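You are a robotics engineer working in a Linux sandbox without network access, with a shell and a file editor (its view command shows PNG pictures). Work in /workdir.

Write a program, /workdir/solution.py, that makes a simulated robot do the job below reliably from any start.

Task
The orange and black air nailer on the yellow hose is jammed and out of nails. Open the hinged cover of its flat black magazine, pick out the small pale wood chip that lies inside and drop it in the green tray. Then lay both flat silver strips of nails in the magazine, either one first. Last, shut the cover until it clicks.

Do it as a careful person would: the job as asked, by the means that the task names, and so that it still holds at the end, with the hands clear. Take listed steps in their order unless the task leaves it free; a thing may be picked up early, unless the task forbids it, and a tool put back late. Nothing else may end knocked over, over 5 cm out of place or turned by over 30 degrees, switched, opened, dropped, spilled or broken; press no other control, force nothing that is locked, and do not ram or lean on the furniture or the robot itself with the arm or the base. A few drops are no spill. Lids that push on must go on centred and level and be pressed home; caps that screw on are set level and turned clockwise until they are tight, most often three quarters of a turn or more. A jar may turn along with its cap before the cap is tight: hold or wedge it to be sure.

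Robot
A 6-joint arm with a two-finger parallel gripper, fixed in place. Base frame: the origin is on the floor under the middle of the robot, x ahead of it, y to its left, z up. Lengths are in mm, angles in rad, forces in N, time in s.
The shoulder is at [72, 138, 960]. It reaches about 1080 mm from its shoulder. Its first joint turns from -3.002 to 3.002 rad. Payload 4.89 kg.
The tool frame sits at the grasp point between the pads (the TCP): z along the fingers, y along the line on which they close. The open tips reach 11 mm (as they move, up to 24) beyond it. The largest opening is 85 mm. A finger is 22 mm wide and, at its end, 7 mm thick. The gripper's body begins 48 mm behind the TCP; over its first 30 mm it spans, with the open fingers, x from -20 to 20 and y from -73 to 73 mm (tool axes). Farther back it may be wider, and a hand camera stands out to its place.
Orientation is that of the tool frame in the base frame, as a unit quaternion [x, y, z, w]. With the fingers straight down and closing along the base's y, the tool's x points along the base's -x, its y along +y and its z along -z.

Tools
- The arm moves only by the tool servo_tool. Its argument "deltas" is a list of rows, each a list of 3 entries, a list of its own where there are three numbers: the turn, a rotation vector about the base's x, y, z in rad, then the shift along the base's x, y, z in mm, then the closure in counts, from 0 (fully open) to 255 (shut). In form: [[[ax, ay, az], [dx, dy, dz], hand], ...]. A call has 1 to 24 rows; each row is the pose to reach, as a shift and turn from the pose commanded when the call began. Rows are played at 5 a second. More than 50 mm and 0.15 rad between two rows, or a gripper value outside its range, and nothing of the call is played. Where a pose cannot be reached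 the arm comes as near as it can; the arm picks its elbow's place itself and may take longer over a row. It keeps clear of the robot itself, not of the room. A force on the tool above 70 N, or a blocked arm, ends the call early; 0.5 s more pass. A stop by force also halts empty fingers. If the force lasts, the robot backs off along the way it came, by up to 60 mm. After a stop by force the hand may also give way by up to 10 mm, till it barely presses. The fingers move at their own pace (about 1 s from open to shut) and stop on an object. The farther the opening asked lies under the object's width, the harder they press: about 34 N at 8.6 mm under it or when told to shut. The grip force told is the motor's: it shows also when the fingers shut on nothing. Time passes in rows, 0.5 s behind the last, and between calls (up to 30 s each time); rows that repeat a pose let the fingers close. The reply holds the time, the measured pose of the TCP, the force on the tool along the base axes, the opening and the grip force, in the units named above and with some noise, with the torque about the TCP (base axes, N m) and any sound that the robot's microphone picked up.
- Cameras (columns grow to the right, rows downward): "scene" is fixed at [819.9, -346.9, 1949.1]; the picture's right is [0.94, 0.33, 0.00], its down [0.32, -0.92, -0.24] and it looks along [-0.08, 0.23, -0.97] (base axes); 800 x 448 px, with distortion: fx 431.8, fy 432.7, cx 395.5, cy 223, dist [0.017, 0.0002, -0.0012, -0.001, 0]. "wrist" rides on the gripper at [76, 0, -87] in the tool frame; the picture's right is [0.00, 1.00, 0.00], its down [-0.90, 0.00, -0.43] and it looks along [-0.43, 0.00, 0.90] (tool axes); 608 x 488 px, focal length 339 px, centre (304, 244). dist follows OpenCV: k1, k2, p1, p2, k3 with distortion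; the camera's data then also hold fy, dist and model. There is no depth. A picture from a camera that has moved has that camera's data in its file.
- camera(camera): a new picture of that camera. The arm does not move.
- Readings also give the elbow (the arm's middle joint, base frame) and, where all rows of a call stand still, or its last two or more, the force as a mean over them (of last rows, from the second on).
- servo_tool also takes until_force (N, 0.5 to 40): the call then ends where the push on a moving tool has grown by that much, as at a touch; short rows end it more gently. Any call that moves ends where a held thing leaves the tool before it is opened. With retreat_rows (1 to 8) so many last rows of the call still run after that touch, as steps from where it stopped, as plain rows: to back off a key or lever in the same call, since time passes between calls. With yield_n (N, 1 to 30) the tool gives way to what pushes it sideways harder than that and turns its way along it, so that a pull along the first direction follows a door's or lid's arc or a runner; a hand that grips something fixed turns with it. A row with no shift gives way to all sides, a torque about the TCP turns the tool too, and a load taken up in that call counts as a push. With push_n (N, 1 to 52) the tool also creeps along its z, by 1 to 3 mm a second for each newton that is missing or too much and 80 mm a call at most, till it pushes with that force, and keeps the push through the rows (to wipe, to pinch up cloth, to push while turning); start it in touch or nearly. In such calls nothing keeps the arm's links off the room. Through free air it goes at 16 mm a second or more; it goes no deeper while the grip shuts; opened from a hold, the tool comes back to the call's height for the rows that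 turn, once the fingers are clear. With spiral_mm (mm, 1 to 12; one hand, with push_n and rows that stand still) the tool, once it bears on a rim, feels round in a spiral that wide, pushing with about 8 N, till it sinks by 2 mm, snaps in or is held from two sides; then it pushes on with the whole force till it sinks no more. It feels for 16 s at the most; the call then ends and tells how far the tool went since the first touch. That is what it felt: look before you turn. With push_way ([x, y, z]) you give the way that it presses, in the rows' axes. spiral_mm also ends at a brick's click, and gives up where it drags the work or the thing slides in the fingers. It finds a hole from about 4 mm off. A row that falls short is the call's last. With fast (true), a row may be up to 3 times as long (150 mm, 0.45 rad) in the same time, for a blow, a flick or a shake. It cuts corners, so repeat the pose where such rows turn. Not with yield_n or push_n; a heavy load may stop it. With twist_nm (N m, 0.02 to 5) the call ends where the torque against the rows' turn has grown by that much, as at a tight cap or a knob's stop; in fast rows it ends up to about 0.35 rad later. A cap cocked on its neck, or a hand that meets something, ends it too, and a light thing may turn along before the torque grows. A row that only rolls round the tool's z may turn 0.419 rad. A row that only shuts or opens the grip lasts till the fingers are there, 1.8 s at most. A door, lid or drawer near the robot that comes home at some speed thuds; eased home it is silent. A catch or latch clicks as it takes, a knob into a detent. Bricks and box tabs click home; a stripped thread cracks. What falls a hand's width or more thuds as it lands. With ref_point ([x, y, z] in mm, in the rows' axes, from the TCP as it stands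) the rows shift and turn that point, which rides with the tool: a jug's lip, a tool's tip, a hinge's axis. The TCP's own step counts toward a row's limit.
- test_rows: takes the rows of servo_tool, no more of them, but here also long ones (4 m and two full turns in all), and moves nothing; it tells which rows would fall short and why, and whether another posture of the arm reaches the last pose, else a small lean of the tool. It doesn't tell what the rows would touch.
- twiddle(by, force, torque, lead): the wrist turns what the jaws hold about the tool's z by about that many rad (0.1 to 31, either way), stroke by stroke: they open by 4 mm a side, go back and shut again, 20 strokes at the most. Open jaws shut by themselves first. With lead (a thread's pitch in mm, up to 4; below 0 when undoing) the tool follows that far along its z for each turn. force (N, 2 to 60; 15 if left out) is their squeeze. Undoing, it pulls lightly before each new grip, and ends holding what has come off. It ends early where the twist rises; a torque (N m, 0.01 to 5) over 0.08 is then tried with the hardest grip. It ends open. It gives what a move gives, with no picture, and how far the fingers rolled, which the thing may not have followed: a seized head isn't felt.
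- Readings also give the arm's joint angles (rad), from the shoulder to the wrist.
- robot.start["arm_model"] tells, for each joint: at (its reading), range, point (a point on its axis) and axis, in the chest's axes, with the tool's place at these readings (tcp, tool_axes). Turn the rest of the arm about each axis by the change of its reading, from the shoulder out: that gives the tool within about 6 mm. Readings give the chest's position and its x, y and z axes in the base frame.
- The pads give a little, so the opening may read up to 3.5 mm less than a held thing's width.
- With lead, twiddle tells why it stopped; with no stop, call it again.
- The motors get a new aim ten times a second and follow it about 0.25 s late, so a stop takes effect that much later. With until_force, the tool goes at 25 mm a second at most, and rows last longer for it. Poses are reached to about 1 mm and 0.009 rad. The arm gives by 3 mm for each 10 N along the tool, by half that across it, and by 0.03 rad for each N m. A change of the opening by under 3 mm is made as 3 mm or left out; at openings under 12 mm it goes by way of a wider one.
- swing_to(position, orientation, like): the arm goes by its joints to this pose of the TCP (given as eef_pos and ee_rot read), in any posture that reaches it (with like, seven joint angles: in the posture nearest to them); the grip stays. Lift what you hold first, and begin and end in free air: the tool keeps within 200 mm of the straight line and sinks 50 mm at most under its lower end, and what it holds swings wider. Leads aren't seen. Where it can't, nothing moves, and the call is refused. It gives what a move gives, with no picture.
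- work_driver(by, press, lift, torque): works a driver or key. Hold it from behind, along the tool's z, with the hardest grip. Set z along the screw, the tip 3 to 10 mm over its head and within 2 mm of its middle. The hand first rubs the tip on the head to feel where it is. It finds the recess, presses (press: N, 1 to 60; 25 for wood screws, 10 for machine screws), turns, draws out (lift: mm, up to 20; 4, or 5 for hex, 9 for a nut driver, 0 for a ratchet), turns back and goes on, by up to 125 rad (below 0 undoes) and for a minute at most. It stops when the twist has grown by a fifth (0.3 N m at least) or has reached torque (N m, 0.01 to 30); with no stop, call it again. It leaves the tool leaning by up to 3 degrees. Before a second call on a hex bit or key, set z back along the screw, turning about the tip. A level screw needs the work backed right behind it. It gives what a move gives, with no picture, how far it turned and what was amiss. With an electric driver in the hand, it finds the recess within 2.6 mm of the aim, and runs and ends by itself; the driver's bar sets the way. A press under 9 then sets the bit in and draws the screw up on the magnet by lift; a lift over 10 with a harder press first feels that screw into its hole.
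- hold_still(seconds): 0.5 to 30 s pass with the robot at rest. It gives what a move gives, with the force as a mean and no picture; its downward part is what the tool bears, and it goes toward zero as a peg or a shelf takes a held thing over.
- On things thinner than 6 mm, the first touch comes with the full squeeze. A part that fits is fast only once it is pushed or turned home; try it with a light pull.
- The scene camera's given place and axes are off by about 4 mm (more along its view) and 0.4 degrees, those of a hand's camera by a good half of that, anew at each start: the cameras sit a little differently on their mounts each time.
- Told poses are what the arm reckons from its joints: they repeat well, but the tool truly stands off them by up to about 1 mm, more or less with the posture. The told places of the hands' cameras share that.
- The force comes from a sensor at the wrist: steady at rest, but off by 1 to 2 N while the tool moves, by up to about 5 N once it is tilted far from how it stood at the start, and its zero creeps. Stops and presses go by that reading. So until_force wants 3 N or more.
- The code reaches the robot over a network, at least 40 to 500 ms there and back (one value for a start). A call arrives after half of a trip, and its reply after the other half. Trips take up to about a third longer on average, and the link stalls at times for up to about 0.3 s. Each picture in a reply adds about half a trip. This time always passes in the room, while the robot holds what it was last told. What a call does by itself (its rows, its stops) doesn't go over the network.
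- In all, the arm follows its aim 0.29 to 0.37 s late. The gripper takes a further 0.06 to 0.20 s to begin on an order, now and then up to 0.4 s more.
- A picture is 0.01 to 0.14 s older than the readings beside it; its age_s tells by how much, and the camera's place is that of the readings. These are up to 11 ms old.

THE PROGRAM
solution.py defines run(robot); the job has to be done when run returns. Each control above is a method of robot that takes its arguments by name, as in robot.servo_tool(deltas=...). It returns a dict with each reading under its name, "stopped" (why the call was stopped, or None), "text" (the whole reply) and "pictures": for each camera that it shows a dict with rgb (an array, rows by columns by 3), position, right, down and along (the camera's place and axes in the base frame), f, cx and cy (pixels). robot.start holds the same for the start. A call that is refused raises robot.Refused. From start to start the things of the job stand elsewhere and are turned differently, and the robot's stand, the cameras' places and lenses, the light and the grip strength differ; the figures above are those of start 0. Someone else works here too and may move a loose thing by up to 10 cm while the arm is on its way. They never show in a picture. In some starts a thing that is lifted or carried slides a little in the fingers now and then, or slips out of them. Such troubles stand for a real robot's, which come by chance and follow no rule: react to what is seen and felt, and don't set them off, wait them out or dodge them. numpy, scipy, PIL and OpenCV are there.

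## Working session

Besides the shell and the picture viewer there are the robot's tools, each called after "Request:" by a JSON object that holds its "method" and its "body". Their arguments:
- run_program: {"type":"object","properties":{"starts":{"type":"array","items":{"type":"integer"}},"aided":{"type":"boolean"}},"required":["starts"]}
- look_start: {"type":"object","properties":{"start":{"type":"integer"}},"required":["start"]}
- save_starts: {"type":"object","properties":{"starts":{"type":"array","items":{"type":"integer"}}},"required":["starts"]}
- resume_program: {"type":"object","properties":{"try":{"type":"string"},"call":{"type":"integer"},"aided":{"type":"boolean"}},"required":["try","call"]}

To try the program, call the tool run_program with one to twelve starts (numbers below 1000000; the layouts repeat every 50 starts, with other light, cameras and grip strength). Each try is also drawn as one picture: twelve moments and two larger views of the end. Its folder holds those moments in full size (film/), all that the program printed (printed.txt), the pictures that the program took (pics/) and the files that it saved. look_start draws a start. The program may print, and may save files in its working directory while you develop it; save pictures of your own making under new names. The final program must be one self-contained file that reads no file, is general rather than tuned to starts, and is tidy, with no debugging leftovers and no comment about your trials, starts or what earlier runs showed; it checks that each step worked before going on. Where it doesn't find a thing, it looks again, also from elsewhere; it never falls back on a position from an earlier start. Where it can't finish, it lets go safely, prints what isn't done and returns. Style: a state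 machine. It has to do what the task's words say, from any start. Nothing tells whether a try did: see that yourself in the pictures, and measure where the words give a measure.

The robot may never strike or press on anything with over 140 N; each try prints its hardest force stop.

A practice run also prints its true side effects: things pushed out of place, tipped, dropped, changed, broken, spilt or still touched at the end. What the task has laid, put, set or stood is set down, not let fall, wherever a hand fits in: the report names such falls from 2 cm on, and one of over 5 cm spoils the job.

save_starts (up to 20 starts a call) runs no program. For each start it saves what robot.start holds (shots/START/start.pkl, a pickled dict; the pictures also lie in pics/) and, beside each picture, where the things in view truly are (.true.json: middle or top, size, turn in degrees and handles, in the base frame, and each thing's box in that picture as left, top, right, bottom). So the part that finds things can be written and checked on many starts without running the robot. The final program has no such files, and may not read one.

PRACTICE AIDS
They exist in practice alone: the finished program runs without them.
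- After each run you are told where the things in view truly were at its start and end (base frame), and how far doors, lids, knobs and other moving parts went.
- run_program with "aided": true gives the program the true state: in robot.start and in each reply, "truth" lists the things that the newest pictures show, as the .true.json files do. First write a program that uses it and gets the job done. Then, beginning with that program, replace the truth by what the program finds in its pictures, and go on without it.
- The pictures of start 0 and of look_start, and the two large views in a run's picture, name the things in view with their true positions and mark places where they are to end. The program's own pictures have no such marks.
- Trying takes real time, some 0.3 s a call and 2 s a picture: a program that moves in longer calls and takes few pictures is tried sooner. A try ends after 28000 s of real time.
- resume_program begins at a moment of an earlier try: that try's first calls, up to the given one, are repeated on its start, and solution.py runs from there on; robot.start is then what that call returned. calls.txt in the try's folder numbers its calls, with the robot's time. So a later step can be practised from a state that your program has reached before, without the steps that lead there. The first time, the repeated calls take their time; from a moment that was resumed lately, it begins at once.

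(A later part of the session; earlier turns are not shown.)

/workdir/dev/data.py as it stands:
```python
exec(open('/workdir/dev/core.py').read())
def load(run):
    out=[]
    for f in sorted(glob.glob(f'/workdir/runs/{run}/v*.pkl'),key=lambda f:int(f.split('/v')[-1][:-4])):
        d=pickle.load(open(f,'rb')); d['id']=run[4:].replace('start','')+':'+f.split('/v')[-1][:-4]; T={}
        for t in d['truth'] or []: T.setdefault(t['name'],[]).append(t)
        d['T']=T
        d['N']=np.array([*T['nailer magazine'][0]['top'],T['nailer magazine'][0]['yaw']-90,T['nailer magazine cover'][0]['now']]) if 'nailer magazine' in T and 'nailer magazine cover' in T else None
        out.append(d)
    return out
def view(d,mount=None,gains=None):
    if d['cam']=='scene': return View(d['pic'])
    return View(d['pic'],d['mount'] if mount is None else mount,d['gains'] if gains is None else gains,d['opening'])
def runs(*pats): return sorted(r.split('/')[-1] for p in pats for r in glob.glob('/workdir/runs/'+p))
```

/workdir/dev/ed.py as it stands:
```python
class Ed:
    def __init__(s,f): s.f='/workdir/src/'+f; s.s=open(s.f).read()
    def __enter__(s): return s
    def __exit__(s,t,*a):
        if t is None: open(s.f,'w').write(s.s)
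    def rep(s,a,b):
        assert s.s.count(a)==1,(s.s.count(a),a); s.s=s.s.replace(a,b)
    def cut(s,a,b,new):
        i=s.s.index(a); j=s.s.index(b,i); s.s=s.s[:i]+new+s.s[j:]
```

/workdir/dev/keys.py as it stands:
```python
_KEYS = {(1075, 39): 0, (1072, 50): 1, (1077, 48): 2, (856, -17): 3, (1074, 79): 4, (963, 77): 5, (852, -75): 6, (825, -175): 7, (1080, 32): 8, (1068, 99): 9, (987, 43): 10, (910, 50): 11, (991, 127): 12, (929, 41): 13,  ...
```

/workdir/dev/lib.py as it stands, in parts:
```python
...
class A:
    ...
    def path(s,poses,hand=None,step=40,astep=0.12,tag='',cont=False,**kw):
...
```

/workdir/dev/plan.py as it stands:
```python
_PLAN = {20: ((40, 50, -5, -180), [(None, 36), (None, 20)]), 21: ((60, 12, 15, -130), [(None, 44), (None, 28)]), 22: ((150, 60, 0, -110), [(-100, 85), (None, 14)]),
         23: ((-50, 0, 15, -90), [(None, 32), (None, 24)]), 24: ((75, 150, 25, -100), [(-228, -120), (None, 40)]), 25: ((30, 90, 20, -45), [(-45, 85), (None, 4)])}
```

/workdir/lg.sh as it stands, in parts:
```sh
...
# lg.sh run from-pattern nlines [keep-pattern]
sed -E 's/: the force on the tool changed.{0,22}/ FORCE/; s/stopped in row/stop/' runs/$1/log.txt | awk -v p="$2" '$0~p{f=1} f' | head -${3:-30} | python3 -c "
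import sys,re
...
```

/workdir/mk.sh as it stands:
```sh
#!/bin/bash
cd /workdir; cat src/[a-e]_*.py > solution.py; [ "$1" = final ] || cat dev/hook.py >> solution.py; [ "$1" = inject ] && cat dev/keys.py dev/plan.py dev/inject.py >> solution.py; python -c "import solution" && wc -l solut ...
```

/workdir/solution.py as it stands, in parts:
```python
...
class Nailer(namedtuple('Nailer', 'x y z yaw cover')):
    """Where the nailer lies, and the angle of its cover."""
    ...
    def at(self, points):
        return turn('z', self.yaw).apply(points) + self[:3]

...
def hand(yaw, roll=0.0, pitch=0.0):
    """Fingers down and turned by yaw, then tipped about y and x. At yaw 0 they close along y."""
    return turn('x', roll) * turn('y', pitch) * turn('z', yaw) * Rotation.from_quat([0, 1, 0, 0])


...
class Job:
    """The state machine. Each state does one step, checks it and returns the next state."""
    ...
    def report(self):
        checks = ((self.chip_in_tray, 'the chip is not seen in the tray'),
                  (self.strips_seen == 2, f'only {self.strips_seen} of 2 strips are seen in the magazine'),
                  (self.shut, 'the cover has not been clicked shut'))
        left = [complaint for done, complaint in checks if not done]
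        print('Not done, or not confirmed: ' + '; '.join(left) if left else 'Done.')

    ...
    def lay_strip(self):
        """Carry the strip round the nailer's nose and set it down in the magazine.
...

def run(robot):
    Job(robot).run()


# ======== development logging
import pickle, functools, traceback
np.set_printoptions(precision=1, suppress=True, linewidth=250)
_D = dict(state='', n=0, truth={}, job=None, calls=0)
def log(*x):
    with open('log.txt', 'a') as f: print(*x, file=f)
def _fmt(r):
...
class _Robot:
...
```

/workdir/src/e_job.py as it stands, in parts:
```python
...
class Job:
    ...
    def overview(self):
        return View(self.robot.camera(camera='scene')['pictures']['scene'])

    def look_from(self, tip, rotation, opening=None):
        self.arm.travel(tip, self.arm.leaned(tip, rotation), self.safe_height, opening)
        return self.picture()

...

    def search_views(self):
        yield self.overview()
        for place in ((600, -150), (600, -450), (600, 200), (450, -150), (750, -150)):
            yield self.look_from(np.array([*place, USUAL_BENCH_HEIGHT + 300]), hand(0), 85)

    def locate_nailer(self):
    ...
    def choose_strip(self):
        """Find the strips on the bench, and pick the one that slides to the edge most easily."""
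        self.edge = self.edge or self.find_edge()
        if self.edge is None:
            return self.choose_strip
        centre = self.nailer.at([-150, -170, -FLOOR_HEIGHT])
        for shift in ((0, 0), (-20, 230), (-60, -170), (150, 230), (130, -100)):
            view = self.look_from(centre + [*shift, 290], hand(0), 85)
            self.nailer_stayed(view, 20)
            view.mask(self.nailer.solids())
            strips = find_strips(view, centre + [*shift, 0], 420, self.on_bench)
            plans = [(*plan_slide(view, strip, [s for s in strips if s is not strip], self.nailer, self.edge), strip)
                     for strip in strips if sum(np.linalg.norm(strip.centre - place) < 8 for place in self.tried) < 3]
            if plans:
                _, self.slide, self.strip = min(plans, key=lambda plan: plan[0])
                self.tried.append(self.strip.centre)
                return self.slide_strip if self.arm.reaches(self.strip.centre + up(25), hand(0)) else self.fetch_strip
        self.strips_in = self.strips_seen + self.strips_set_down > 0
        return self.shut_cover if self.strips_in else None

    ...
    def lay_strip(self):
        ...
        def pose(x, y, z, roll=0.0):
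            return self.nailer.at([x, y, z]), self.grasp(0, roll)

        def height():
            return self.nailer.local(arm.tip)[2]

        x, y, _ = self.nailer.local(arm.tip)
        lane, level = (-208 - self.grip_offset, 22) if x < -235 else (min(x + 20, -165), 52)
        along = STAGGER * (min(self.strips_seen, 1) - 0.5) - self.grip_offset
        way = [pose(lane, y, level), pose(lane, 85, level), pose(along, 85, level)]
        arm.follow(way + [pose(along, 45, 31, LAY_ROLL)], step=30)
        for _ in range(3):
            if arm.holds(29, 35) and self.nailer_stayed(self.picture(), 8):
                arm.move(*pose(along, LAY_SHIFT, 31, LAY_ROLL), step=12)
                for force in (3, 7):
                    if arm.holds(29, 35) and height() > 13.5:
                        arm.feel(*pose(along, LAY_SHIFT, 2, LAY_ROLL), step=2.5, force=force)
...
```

View /workdir/v/a.png

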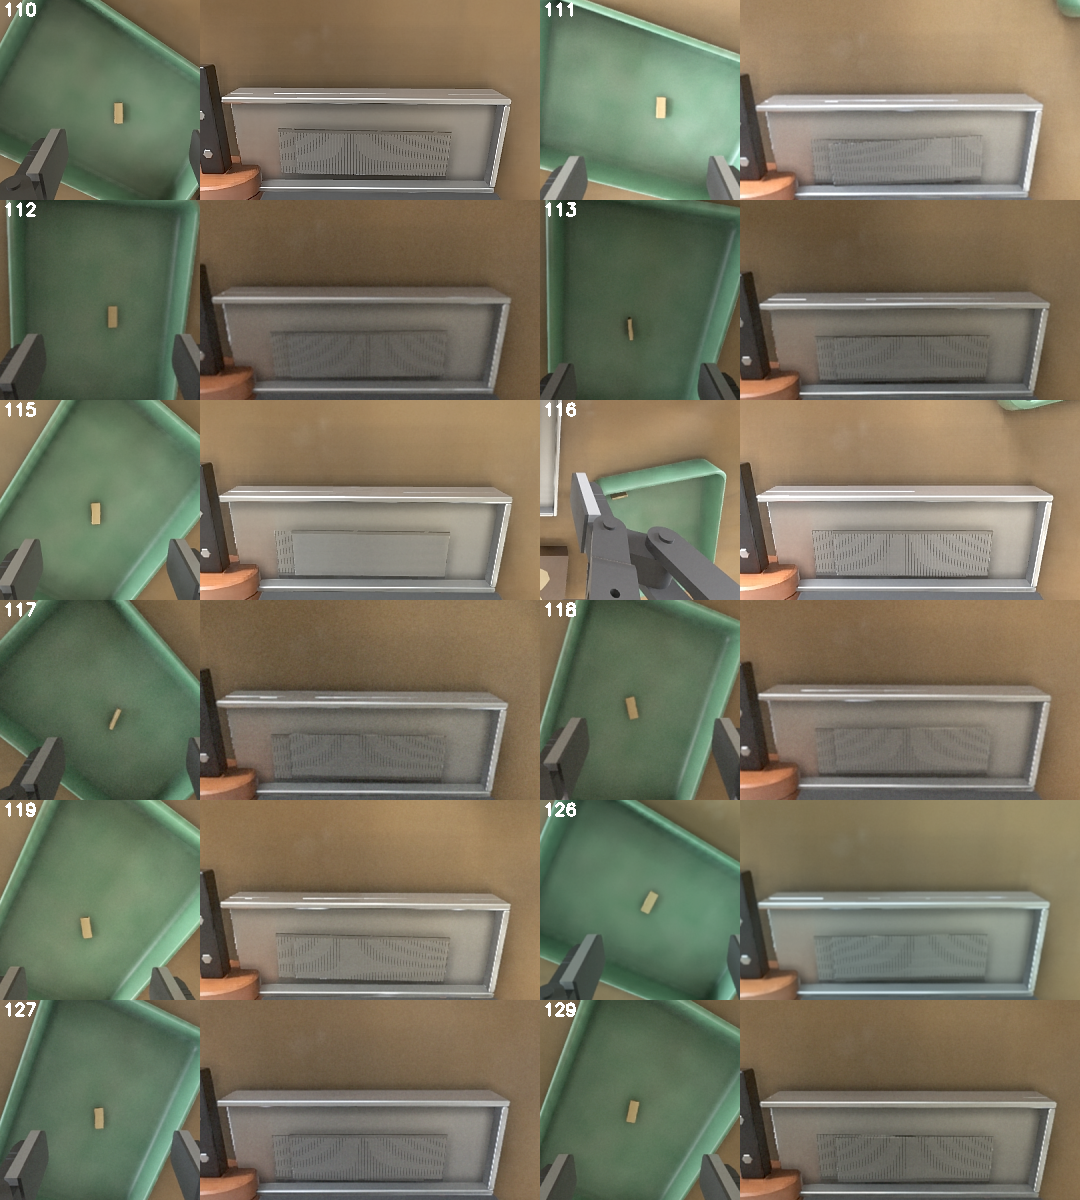

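```bash
cd /workdir && awk '/STATE choose_strip/{n++} n==2||n==3' runs/023_start113/log.txt | sed -E 's/: the force on the tool changed.{0,22}/ FORCE/; s/ +/ /g' | grep -v "PIC\|track" | head -16 | cut -c1-140; for r in runs/023_start11[128] runs/023_start127; do grep -h "left the tool" $r/log.txt | cut -c1-60; awk '/^STATE/{s=$2} s=="pick_strip" && /find_strips/{printf "%s", $0} /find_bench_edge/{e=$0} END{print e}' $r/log.txt | sed 's/  */ /g; s/find_strips//g'; done
```

```text
STATE choose_strip
 #88 t170 [-150.2 -169.8 269.7] yaw0 F [0.8 0.4 0.8] w 84.8 g 0.2 
 find_strips [[ 684. -428. 878.8]@-77.8]
 plan_slide (37, 37, array([ 546.7, -438.6, 878.8]))
STATE slide_strip
 #90 t173 [ -86.5 -231.7 45.5] yaw12 F [ 0.1 -0.4 0.2] w 76.0 g 0.0 
 find_strips [[ 681.9 -428.5 878.8]@-77.1]
 #92 t175 [ -88.9 -232. -11.4] yaw13 F [ 1. -0.6 3.4] w 76.0 g 0.1 
 #93 t177 [ -89.1 -232.1 -11.8] yaw13 F [ 0. 0.4 -0.6] w 76.0 g 0.0 stopped in row 3 FORCE
STATE choose_strip
 #94 t178 [ -89. -232.1 110.2] yaw13 F [1.3 0.6 0.1] w 76.0 g 0.0 
 #95 t181 [-150.1 -170.1 269.1] yaw0 F [1.1 0.3 0.3] w 84.8 g 0.1 
 find_strips [[ 684.2 -428.2 878.8]@-77.4]
 plan_slide (37, 37, array([ 546.7, -438.8, 878.8]))
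STATE slide_strip
 #97 t184 [ -86. -232.7 45.5] yaw12 F [0.3 0.4 0.7] w 76.0 g 0.1 
  [[ 541.6 -252.8 879.3]@3.6]  [[ 559.2 -395.4 879.3]@-20.2]  [[ 547.9 -395.6 879.3]@-0.7] find_bench_edge [ 530.4 -268.6 879.3]@0.2
  #116 t203 [-229.3 -289.2   -2.5] yaw90 F [ 0.4 -0.4  0.1] 
  [[ 606.9 -192.5 879.3]@-10.8]  [[ 602.6 -192.5 879.3]@-0.3]  [[ 612.8 -388. 879.3]@-1.5]  [[ 602.2 -388.3 879.3]@-0.4] find_bench_edge [ 581.5 -217.4 879.3]@0.0
  [[ 595.2 -336.9 878.8]@6.4]  [[ 611.4 -434.4 878.8]@2.7]  [[ 602.9 -434.5 878.8]@0.1] find_bench_edge [ 582.2 -318.1 878.8]@0.2
  [[ 667.8 -300.3 878.4]@-85.5, [ 646.5 -406.9 878.4]@0.1]  [[ 645.7 -303.4 878.4]@-12.1]  [[ 650.1 -304. 878.4]@-0.6] find_bench_edge [ 632.6 -268.3 878.4]@0.2
```

Request:
{"method": "run_program", "body": {"starts": [115,165,64], "aided": true}}

```text
start 115: the program ran to its end; ended at 206 s after 122 calls; force stops 0; side effects: none; picture: runs/024_start115/film.png
truly, at the start (base frame, mm): nailer magazine cover middle [831.0, -194.0, 918.0], turned to -0.0 degrees (shut 0.0, open 95.0); sorting tray middle [983.0, 55.0, 897.0], turned -2.0 degrees; brad strip middle [629.0, -278.0, 881.0], turned -141.0 degrees; nailer magazine top [820.0, -198.0, 900.0], turned 90.0 degrees; brad strip middle [658.0, -432.0, 881.0], turned -44.0 degrees; nailing block middle [680.0, 0.0, 899.0], turned -10.0 degrees
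truly, at the end (base frame, mm): nailer magazine cover middle [829.0, -193.0, 918.0], turned to -0.0 degrees (shut 0.0, open 95.0); wood chip middle [983.0, 57.0, 885.0], turned -147.0 degrees; sorting tray middle [983.0, 55.0, 897.0], turned -2.0 degrees; nailer magazine top [818.0, -196.0, 900.0], turned 90.0 degrees; brad nailer trigger middle [769.0, -257.0, 910.0], slid to -0.0 (shut 0.0, open 6.0); brad nailer middle [802.0, -252.0, 909.0], turned 90.0 degrees; nailing block middle [680.0, 0.0, 899.0], turned -10.0 degrees; blow gun trigger middle [891.0, -475.0, 892.0], slid to -0.0 (shut 0.0, open 8.0); blow gun middle [911.0, -435.0, 892.0], turned 75.0 degrees; walnut panel middle [1080.0, -200.0, 889.0], turned 0.0 degrees
truly, parts that move: nailer magazine cover turns from 0 (shut) to 95 (open) degrees: -0 at the start, -0 to 95 on the way, -0 at the end; brad nailer trigger slides from 0 (shut) to 6 (open) mm: -0 at the start, -0 to -0 on the way, -0 at the end; blow gun trigger slides from 0 (shut) to 8 (open) mm: -0 at the start, -0 to -0 on the way, -0 at the end
Done.

start 165: the program ran to its end; ended at 237 s after 135 calls; force stops 0; side effects: none; picture: runs/024_start165/film.png
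truly, at the start (base frame, mm): nailer magazine cover middle [831.0, -194.0, 918.0], turned to -0.0 degrees (shut 0.0, open 95.0); sorting tray middle [983.0, 55.0, 897.0], turned -2.0 degrees; brad strip middle [629.0, -278.0, 881.0], turned -141.0 degrees; nailer magazine top [820.0, -198.0, 900.0], turned 90.0 degrees; brad strip middle [658.0, -432.0, 881.0], turned -44.0 degrees; spare charger middle [730.0, 220.0, 905.0], turned -94.0 degrees; nailing block middle [680.0, 0.0, 899.0], turned -10.0 degrees; bench charger battery gauge button middle [751.0, 445.0, 970.0], slid to -0.0 (shut 0.0, open 3.0); battery pack middle [728.0, 503.0, 960.0], turned -87.0 degrees; battery charger middle [730.0, 470.0, 905.0], turned -87.0 degrees
truly, at the end (base frame, mm): nailer magazine cover middle [829.0, -192.0, 918.0], turned to -0.0 degrees (shut 0.0, open 95.0); wood chip middle [996.0, 59.0, 885.0], turned -140.0 degrees; sorting tray middle [983.0, 55.0, 897.0], turned -2.0 degrees; nailer magazine top [818.0, -195.0, 900.0], turned 91.0 degrees; brad nailer trigger middle [769.0, -257.0, 910.0], slid to -0.0 (shut 0.0, open 6.0); brad nailer middle [802.0, -251.0, 909.0], turned 91.0 degrees; nailing block middle [680.0, 0.0, 899.0], turned -10.0 degrees; blow gun middle [911.0, -435.0, 892.0], turned 75.0 degrees; walnut panel middle [1080.0, -200.0, 889.0], turned 0.0 degrees
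truly, parts that move: nailer magazine cover turns from 0 (shut) to 95 (open) degrees: -0 at the start, -0 to 95 on the way, -0 at the end; bench charger battery gauge button slides from 0 (shut) to 3 (open) mm: -0 at the start, -0 to -0 on the way, -0 at the end; brad nailer trigger slides from 0 (shut) to 6 (open) mm: -0 at the start, -0 to -0 on the way, -0 at the end; blow gun trigger slides from 0 (shut) to 8 (open) mm: -0 at the start, -0 to -0 on the way, -0 at the end
Done.

start 64: the program ran to its end; ended at 233 s after 125 calls; force stops 0; side effects: none; picture: runs/024_start64/film.png
truly, at the start (base frame, mm): nailer magazine cover middle [831.0, -194.0, 918.0], turned to -0.0 degrees (shut 0.0, open 95.0); sorting tray middle [985.0, 36.0, 897.0], turned -172.0 degrees; brad strip middle [600.0, -186.0, 881.0], turned -12.0 degrees; nailer magazine top [820.0, -198.0, 900.0], turned 90.0 degrees; brad strip middle [771.0, -458.0, 881.0], turned -168.0 degrees; spare charger middle [730.0, 220.0, 905.0], turned -94.0 degrees; nailing block middle [680.0, 0.0, 899.0], turned -10.0 degrees
truly, at the end (base frame, mm): nailer magazine cover middle [831.0, -192.0, 918.0], turned to -0.0 degrees (shut 0.0, open 95.0); wood chip middle [986.0, 26.0, 885.0], turned -136.0 degrees; sorting tray middle [985.0, 36.0, 897.0], turned -172.0 degrees; nailer magazine top [820.0, -195.0, 900.0], turned 90.0 degrees; brad nailer trigger middle [770.0, -256.0, 910.0], slid to -0.0 (shut 0.0, open 6.0); brad nailer middle [803.0, -252.0, 909.0], turned 90.0 degrees; nailing block middle [680.0, 0.0, 899.0], turned -10.0 degrees; blow gun trigger middle [890.0, -475.0, 892.0], slid to -0.0 (shut 0.0, open 8.0); walnut panel middle [1080.0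, -200.0, 889.0], turned 0.0 degrees; blow gun middle [911.0, -435.0, 892.0], turned 75.0 degrees
truly, parts that move: nailer magazine cover turns from 0 (shut) to 95 (open) degrees: -0 at the start, -0 to 95 on the way, -0 at the end; brad nailer trigger slides from 0 (shut) to 6 (open) mm: -0 at the start, -0 to -0 on the way, -0 at the end; blow gun trigger slides from 0 (shut) to 8 (open) mm: -0 at the start, -0 to -0 on the way, -0 at the end
Done.
```

```bash
cd /workdir && python dev/judge.py "024*" && ./mk.sh && python - <<'EOF'
import pickle
d=pickle.load(open('/workdir/runs/023_start115/v27.pkl','rb'))
open('/workdir/solution.py','a').write(f'''
def run(robot):
    robot.start.setdefault('arm_model', dict(point=[[60,0,0]])); robot.start.setdefault('chest position',[0,0,960])
    j = _D['job'] = Job(_Robot(robot)); j.nailer = Nailer(*{[float(x) for x in d['nailer']]}); j.mount = np.array({list(map(float,d['mount']))}); j.gains = np.array({list(map(float,d['gains']))})
    j.grip_offset = 34.0; j.strips_seen = j.strips_set_down = 1; j.arm.asked = 27; j.calibrated = j.chip_out = True
    f = j.arm.follow
    def once(*a, **k): j.arm.follow = f
    j.arm.follow = once
    j.lay_strip()(); j.report()
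''')
EOF
```

```text
115 LKOcd?spyv?spyvZ | cal [-0.4 -0.2 -0.7  0.1] | F s7 | touch [9.4, 9.2] | strips [(-7, -9, 1, 0), (6, -8, 3, 0)] chip [0, 2, -12] | Done.
165 LKOcd?spyv?sp?spyvZ | cal [-0.8 -0.5 -0.9  0.2] | F s7 | touch [9.3, 9.2] | strips [(-7, -9, 1, 0), (5, -10, 3, 0)] chip [13, 4, -12] | Done.
64 LKOcd?spyv?spyvZ | cal [ 0.2 -0.6 -0.4  0.3] | F K5 O5 s9 | touch [9.8, 14.5, 9.9] | strips [(-8, -9, 1, 0), (5, -8, 3, 0)] chip [0, 10, -12] s:slip#92 | Done.
1353 solution.py
```

Request:
{"method": "resume_program", "body": {"try": "023_start115", "call": 101, "aided": true}}

```text
start 115: the program ran to its end; ended at 191 s after 12 calls; force stops 0; side effects: none; picture: runs/025_start115/film.png
truly, at the start (base frame, mm): nailer magazine cover middle [831.0, -194.0, 918.0], turned to -0.0 degrees (shut 0.0, open 95.0); sorting tray middle [983.0, 55.0, 897.0], turned -2.0 degrees; brad strip middle [629.0, -278.0, 881.0], turned -141.0 degrees; nailer magazine top [820.0, -198.0, 900.0], turned 90.0 degrees; brad strip middle [658.0, -432.0, 881.0], turned -44.0 degrees; nailing block middle [680.0, 0.0, 899.0], turned -10.0 degrees
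truly, at the end (base frame, mm): nailer magazine cover middle [831.0, -232.0, 954.0], turned to 95.0 degrees (shut 0.0, open 95.0); wood chip middle [984.0, 54.0, 885.0], turned -146.0 degrees; sorting tray middle [983.0, 55.0, 897.0], turned -2.0 degrees; brad strip middle [812.0, -205.0, 901.0], turned -90.0 degrees; nailer magazine top [820.0, -196.0, 900.0], turned 90.0 degrees; brad strip middle [825.0, -205.0, 903.0], turned -90.0 degrees; brad nailer trigger middle [770.0, -257.0, 910.0], slid to -0.0 (shut 0.0, open 6.0); brad nailer middle [803.0, -252.0, 909.0], turned 90.0 degrees; nailing block middle [680.0, 0.0, 899.0], turned -10.0 degrees; walnut panel middle [1080.0, -200.0, 889.0], turned 0.0 degrees; blow gun trigger middle [891.0, -475.0, 892.0], slid to -0.0 (shut 0.0, open 8.0); blow gun middle [911.0, -435.0, 892.0], turned 75.0 degrees; spare charger middle [730.0, 220.0, 905.0], turned -94.0 degrees
truly, parts that move: nailer magazine cover turns from 0 (shut) to 95 (open) degrees: -0 at the start, -0 to 95 on the way, 95 at the end; brad nailer trigger slides from 0 (shut) to 6 (open) mm: -0 at the start, -0 to -0 on the way, -0 at the end; blow gun trigger slides from 0 (shut) to 8 (open) mm: -0 at the start, -0 to -0 on the way, -0 at the end
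Not done, or not confirmed: the chip is not seen in the tray; the cover has not been clicked shut
```

```bash
cd /workdir && cat > dev/moved.py <<'EOF'
def _corrupt(name, dx, dy, dyaw):
    f = getattr(Job, name)
    @functools.wraps(f)
    def g(self):
        if not _D.get('c' + name):
            _D['c' + name] = True; n = self.nailer; s = 1 if n.x > 800 else -1
            self.nailer = n._replace(x=n.x + s * dx, y=n.y + s * dy, yaw=n.yaw + s * dyaw); log('  CORRUPT', name)
        return f(self)
    setattr(Job, name, g)
_corrupt('calibrate', -70, 60, 15); _corrupt('open_cover', -60, 70, -12); _corrupt('pick_chip', -50, -80, 10); _corrupt('check_strips', -90, 30, 0); _corrupt('shut_cover', -20, 95, -15)
EOF
./mk.sh && cat dev/moved.py >> solution.py
```

```text
1353 solution.py
```

Request:
{"method": "run_program", "body": {"starts": [128,153], "aided": true}}

```text
start 128: the program ran to its end; ended at 324 s after 188 calls; force stops 0; side effects: none; picture: runs/026_start128/film.png
truly, at the start (base frame, mm): nailer magazine cover middle [831.0, -144.0, 918.0], turned to -0.0 degrees (shut 0.0, open 95.0); sorting tray middle [1038.0, 68.0, 897.0], turned 98.0 degrees; brad strip middle [694.0, -417.0, 881.0], turned 137.0 degrees; nailer magazine top [820.0, -148.0, 900.0], turned 90.0 degrees; brad strip middle [632.0, -181.0, 881.0], turned -147.0 degrees
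truly, at the end (base frame, mm): 
truly, parts that move: nailer magazine cover turns from 0 (shut) to 95 (open) degrees: -0 at the start, -0 to 95 on the way, 95 at the end; brad nailer trigger slides from 0 (shut) to 6 (open) mm: -0 at the start, -0 to -0 on the way, -0 at the end; blow gun trigger slides from 0 (shut) to 8 (open) mm: -0 at the start, -0 to -0 on the way, -0 at the end
The chip was not delivered; looking for it.
The chip was not delivered; looking for it.
Not done, or not confirmed: only 1 of 2 strips are seen in the magazine

start 153: the program ran to its end; ended at 293 s after 158 calls; force stops 0; side effects: none; picture: runs/026_start153/film.png
truly, at the start (base frame, mm): nailer magazine cover middle [781.0, -194.0, 918.0], turned to -0.0 degrees (shut 0.0, open 95.0); sorting tray middle [856.0, -17.0, 897.0], turned 5.0 degrees; brad strip middle [601.0, -455.0, 881.0], turned 146.0 degrees; nailer magazine top [770.0, -198.0, 900.0], turned 90.0 degrees; brad strip middle [569.0, -283.0, 881.0], turned 97.0 degrees; nailing block middle [630.0, 0.0, 899.0], turned -10.0 degrees; spare charger middle [680.0, 220.0, 905.0], turned -94.0 degrees; brad nailer trigger middle [720.0, -258.0, 910.0], slid to -0.0 (shut 0.0, open 6.0); brad nailer middle [753.0, -254.0, 909.0], turned 90.0 degrees
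truly, at the end (base frame, mm): nailer magazine cover middle [781.0, -191.0, 918.0], turned to -0.0 degrees (shut 0.0, open 95.0); wood chip middle [858.0, -18.0, 885.0], turned -156.0 degrees; sorting tray middle [856.0, -17.0, 897.0], turned 5.0 degrees; nailer magazine top [770.0, -195.0, 900.0], turned 91.0 degrees; brad nailer trigger middle [721.0, -256.0, 910.0], slid to -0.0 (shut 0.0, open 6.0); brad nailer middle [754.0, -251.0, 909.0], turned 91.0 degrees; nailing block middle [630.0, 0.0, 899.0], turned -10.0 degrees; walnut panel middle [1030.0, -200.0, 889.0], turned 0.0 degrees; blow gun middle [861.0, -435.0, 892.0], turned 75.0 degrees
truly, parts that move: nailer magazine cover turns from 0 (shut) to 95 (open) degrees: -0 at the start, -0 to 95 on the way, -0 at the end; brad nailer trigger slides from 0 (shut) to 6 (open) mm: -0 at the start, -0 to -0 on the way, -0 at the end; blow gun trigger slides from 0 (shut) to 8 (open) mm: -0 at the start, -0 to -0 on the way, -0 at the end
Done.
```

```bash
cd /workdir && python dev/judge.py "026*"; cat runs/026_start128/printed.txt; tail -42 runs/026_start128/log.txt | sed -E 's/ (chip|tray)[-0-9.]*(\[[^]]*\]@[^ ]*)?//g; s/: the force on the tool changed.{0,22}/ FORCE/; s/ +/ /g' | cut -c1-160
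```

```text
128 LKOOcdcdc?spyvL?spyv?ZLZ | cal [-60.4  69.1  -1.1 -12. ] | F s7 | touch [9.8, 10.1] | strips [(-125, -270, -19, 0), (-8, -8, 1, 0)] chip [-65, 100, 15] d:slip#51 d:thud#51 d:slip#73 | r not confirmed: only 1 of 2 strips are seen in the magazine
153 LKOOcLcd?spyv?sp?spyvZ | cal [ 60.3 -69.6  -0.4  12.2] | F s9 | touch [10.8, 8.7] | strips [(5, -9, 3, 0), (-7, -9, 1, 0)] chip [2, -1, -12] | Done.
The chip was not delivered; looking for it.
The chip was not delivered; looking for it.
Not done, or not confirmed: only 1 of 2 strips are seen in the magazine
 #162 t283 [ 1.9 59.5 269.5] yaw0 F [-0.1 0.4 0. ] w 85.3 g 0.2 
 PIC 50 wrist 
 track_nailer N[ 818.9 -146.7 898.9 0.4 93.5]
 find_strips []
 #164 t287 [ -20.9 -271.4 270.4] yaw1 F [ 0. 0.8 -0.8] w 85.3 g 0.0 
 PIC 51 wrist 
 track_nailer None
 find_strips []
 CORRUPT shut_cover
STATE shut_cover
 #166 t291 [-19.8 10.3 114.7] yaw-14 F [ 0. 0.3 -0.2] w 85.3 g 0.1 
 PIC 52 wrist 
 track_nailer None
 #168 t292 [-19.8 10. 114.8] yaw-15 F [0.1 0.8 0.2] w 85.3 g 0.0 
 PIC 53 wrist 
 track_nailer None
 #170 t294 [-20.8 10.1 115.7] yaw-14 F [ 0.6 1.2 -0.2] w 85.3 g 0.0 
 PIC 54 wrist 
 track_nailer None
STATE locate_nailer
 PIC 55 scene 
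 #173 t298 [ 221.8 -524.1 209.3] yaw11 F [ 0.5 0.3 -1.5] w 85.3 g 0.1 
 PIC 56 wrist 
 track_nailer None
 #175 t302 [-167.7 -144.7 281.4] yaw0 F [-0.2 1.1 -0.4] w 85.3 g 0.1 
 PIC 57 wrist 
 #177 t305 [ -13.3 -125.2 210. ] yaw-0 F [0.2 0.8 0.1] w 85.3 g 0.2 
 PIC 58 wrist 
 track_nailer N[ 818.5 -146.7 898.9 0.4 95.9]
STATE shut_cover
 #179 t307 [-20.3 9. 115.4] yaw0 F [0.1 0.7 0.3] w 85.3 g 0.1 
 PIC 59 wrist 
 track_nailer N[ 818.8 -147. 898.9 0.4 95.6]
 #181 t310 [-20.4 9.4 102.3] yaw0 F [0.1 0.4 0.1] w 0.0 g 32.6 
 #182 t312 [-35.4 -58.1 68.2] yaw0 F [ 0. 0.8 -0.5] w 0.0 g 32.6 
 #183 t315 [-34.7 19.9 24.8] yaw0 F [0. 0.6 0.1] w 0.0 g 33.3 
 #184 t318 [-34.9 20.2 21.3] yaw0 F [0.1 0.6 0.8] w 0.0 g 31.4 heard: click stopped in row 11 FORCE
 #185 t319 [-34.7 19. 24. ] yaw0 F [ 0.2 0.5 -0.7] w 0.0 g 33.1 
 #186 t320 [-34.9 19.2 110.3] yaw0 F [ 0. 0.4 -0.7] w 0.0 g 33.2 
 #187 t324 [-19.2 -20.2 130. ] yaw-90 F [ 0.3 1.1 -0.7] w 0.0 g 32.9 
 PIC 60 wrist 
 track_nailer N[ 818.8 -146.9 898.9 0.5 1.2]
```

View /workdir/runs/026_start128/film.png

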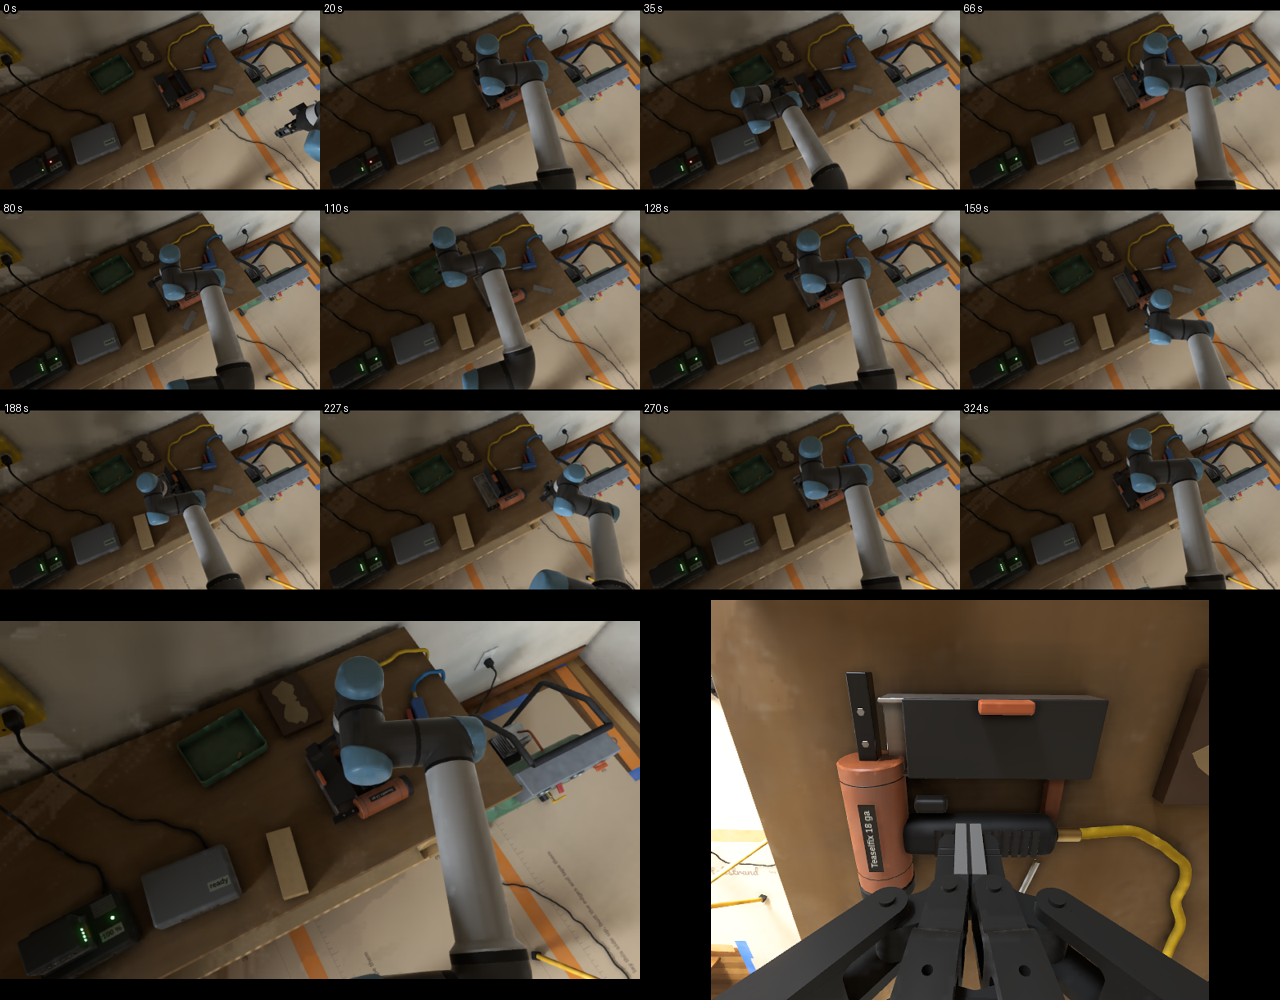

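```bash
cd /workdir && cat > /tmp/e8.py <<'EOF'
import sys; sys.path.insert(0,'dev')
from ed import Ed
with Ed('e_job.py') as e:
    e.rep("min(self.strips_seen, 1) - 0.5", "min(self.strips_seen + self.strips_set_down, 1) - 0.5")
    e.rep("""    def search_views(self):
        yield self.overview()
""", """    def search_views(self):
        if self.nailer:
            yield self.look_from(self.nailer.at([-80, -30, 270]), hand(0), 85)
        yield self.overview()
""")
EOF
python /tmp/e8.py; ./mk.sh && cat dev/moved.py >> solution.py; sed -n '/^# -* the job/,/    # ---- looking/p' src/e_job.py
```

```text
1355 solution.py
# ---------------------------------------------------------------- the job

class NailerLost(Exception):
    """The nailer isn't where it was last seen, nor near there."""


class Job:
    """The state machine. Each state does one step, checks it and returns the next state."""

    MOST_VISITS = 14

    def __init__(self, robot):
        self.robot, self.arm = robot, Arm(robot)
        self.mount, self.gains, self.calibrated = np.zeros(6), 1.0, False
        self.nailer = self.tray = self.edge = None
        self.chip_place = None      # where the chip was lost, if it was
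        self.strip = self.slide = self.strip_top = self.grip_offset = None
        self.tried = []             # where strips were seen and gone for
        self.chip_out = self.chip_in_tray = self.strips_in = self.shut = False
        self.chip_misses = self.strips_set_down = self.strips_seen = 0

    def run(self):
        state, visits = self.locate_nailer, Counter()
        while state and visits[state] < self.MOST_VISITS:
            visits[state] += 1
            try:
                state = state()
            except NailerLost:
                self.let_go()
                state = self.locate_nailer
            except self.robot.Refused as refusal:
                print('A move was refused:', refusal)
                self.let_go()
                state = self.locate_nailer
        self.let_go()
        self.report()

    def next_task(self):
        if not self.calibrated:
            return self.calibrate
        if self.strips_in:
            return self.shut_cover
        if self.nailer.cover < FULLY_OPEN - 6:
            return self.open_cover
        return self.choose_strip if self.chip_out else self.pick_chip

    def let_go(self):
        """Set down whatever is in the hand, and lift the hand clear."""
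        arm = self.arm
        if arm.holds(3, 60):
            arm.feel(arm.tip - up(120), step=4)
            arm.fingers(arm.opening + 6)
        if arm.tip[2] < self.safe_height:
            arm.withdraw(30)
            raised = np.append(arm.tip[:2], self.safe_height)
            arm.move(raised, arm.leaned(raised, arm.rotation))

    def report(self):
        checks = ((self.chip_in_tray, 'the chip is not seen in the tray'),
                  (self.strips_seen == 2, f'only {self.strips_seen} of 2 strips are seen in the magazine'),
                  (self.shut, 'the cover has not been clicked shut'))
        left = [complaint for done, complaint in checks if not done]
        print('Not done, or not confirmed: ' + '; '.join(left) if left else 'Done.')

    # ---- looking
```

Request:
{"method": "run_program", "body": {"starts": [128,170]}}

```text
start 128: the program ran to its end; ended at 244 s after 147 calls; force stops 0; side effects: none; picture: runs/027_start128/film.png
truly, at the start (base frame, mm): nailer magazine cover middle [831.0, -144.0, 918.0], turned to -0.0 degrees (shut 0.0, open 95.0); sorting tray middle [1038.0, 68.0, 897.0], turned 98.0 degrees; brad strip middle [694.0, -417.0, 881.0], turned 137.0 degrees; nailer magazine top [820.0, -148.0, 900.0], turned 90.0 degrees; brad strip middle [632.0, -181.0, 881.0], turned -147.0 degrees
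truly, at the end (base frame, mm): nailer magazine cover middle [830.0, -143.0, 918.0], turned to -0.0 degrees (shut 0.0, open 95.0); wood chip middle [1041.0, 64.0, 885.0], turned -162.0 degrees; sorting tray middle [1038.0, 68.0, 897.0], turned 98.0 degrees; nailer magazine top [819.0, -146.0, 900.0], turned 90.0 degrees; brad nailer trigger middle [769.0, -207.0, 910.0], slid to -0.0 (shut 0.0, open 6.0); brad nailer middle [802.0, -202.0, 909.0], turned 90.0 degrees; nailing block middle [680.0, 50.0, 899.0], turned -10.0 degrees; blow gun trigger middle [890.0, -425.0, 892.0], slid to -0.0 (shut 0.0, open 8.0); blow gun middle [911.0, -385.0, 892.0], turned 75.0 degrees; walnut panel middle [1080.0, -150.0, 889.0], turned 0.0 degrees
truly, parts that move: nailer magazine cover turns from 0 (shut) to 95 (open) degrees: -0 at the start, -0 to 95 on the way, -0 at the end; brad nailer trigger slides from 0 (shut) to 6 (open) mm: -0 at the start, -0 to -0 on the way, -0 at the end; blow gun trigger slides from 0 (shut) to 8 (open) mm: -0 at the start, -0 to -0 on the way, -0 at the end
Done.

start 170: the program ran to its end; ended at 254 s after 142 calls; force stops 0; side effects: none; picture: runs/027_start170/film.png
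truly, at the start (base frame, mm): nailer magazine cover middle [881.0, -194.0, 918.0], turned to -0.0 degrees (shut 0.0, open 95.0); sorting tray middle [1061.0, 2.0, 897.0], turned 80.0 degrees; brad strip middle [674.0, -276.0, 881.0], turned 137.0 degrees; nailer magazine top [870.0, -198.0, 900.0], turned 90.0 degrees; brad strip middle [729.0, -470.0, 881.0], turned -52.0 degrees; nailing block middle [730.0, 0.0, 899.0], turned -10.0 degrees; spare charger middle [780.0, 220.0, 905.0], turned -94.0 degrees; brad nailer trigger middle [820.0, -258.0, 910.0], slid to -0.0 (shut 0.0, open 6.0); brad nailer middle [853.0, -254.0, 909.0], turned 90.0 degrees
truly, at the end (base frame, mm): nailer magazine cover middle [880.0, -191.0, 918.0], turned to -0.0 degrees (shut 0.0, open 95.0); wood chip middle [1058.0, -42.0, 885.0], turned -1.0 degrees; sorting tray middle [1061.0, 2.0, 897.0], turned 80.0 degrees; nailer magazine top [869.0, -194.0, 900.0], turned 91.0 degrees; brad nailer trigger middle [820.0, -256.0, 910.0], slid to -0.0 (shut 0.0, open 6.0); brad nailer middle [853.0, -251.0, 909.0], turned 91.0 degrees; nailing block middle [730.0, 0.0, 899.0], turned -10.0 degrees; blow gun trigger middle [941.0, -475.0, 892.0], slid to -0.0 (shut 0.0, open 8.0); walnut panel middle [1130.0, -200.0, 889.0], turned 0.0 degrees; blow gun middle [961.0, -435.0, 892.0], turned 75.0 degrees
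truly, parts that move: nailer magazine cover turns from 0 (shut) to 95 (open) degrees: -0 at the start, -0 to 95 on the way, -0 at the end; brad nailer trigger slides from 0 (shut) to 6 (open) mm: -0 at the start, -0 to -0 on the way, -0 at the end; blow gun trigger slides from 0 (shut) to 8 (open) mm: -0 at the start, -0 to -0 on the way, -0 at the end
The chip was not delivered; looking for it.
Done.
```

```bash
cd /workdir && ./mk.sh final && grep -nE "open\(|pickle|truth|DBG|log\(f|TODO" solution.py; awk 'length>120' solution.py; python - <<'EOF'
import ast,re
src=open('/workdir/solution.py').read(); t=ast.parse(src)
names=[n.name for n in ast.walk(t) if isinstance(n,(ast.FunctionDef,ast.ClassDef))]+[x.id for n in t.body if isinstance(n,ast.Assign) for x in ast.walk(n.targets[0]) if isinstance(x,ast.Name)]
print('unused',[n for n in names if len(re.findall(r'\b'+n+r'\b',src))<2])
print('blank runs',len(re.findall(r'\n{4,}',src)), 'trailing ws',len(re.findall(r' +\n',src)), 'ends with newline',src.endswith('\n'))
EOF
md5sum solution.py
```

```text
1299 solution.py
unused []
blank runs 0 trailing ws 0 ends with newline True
f991f2f6852adfcc93ef6aa71410bb21  solution.py
```

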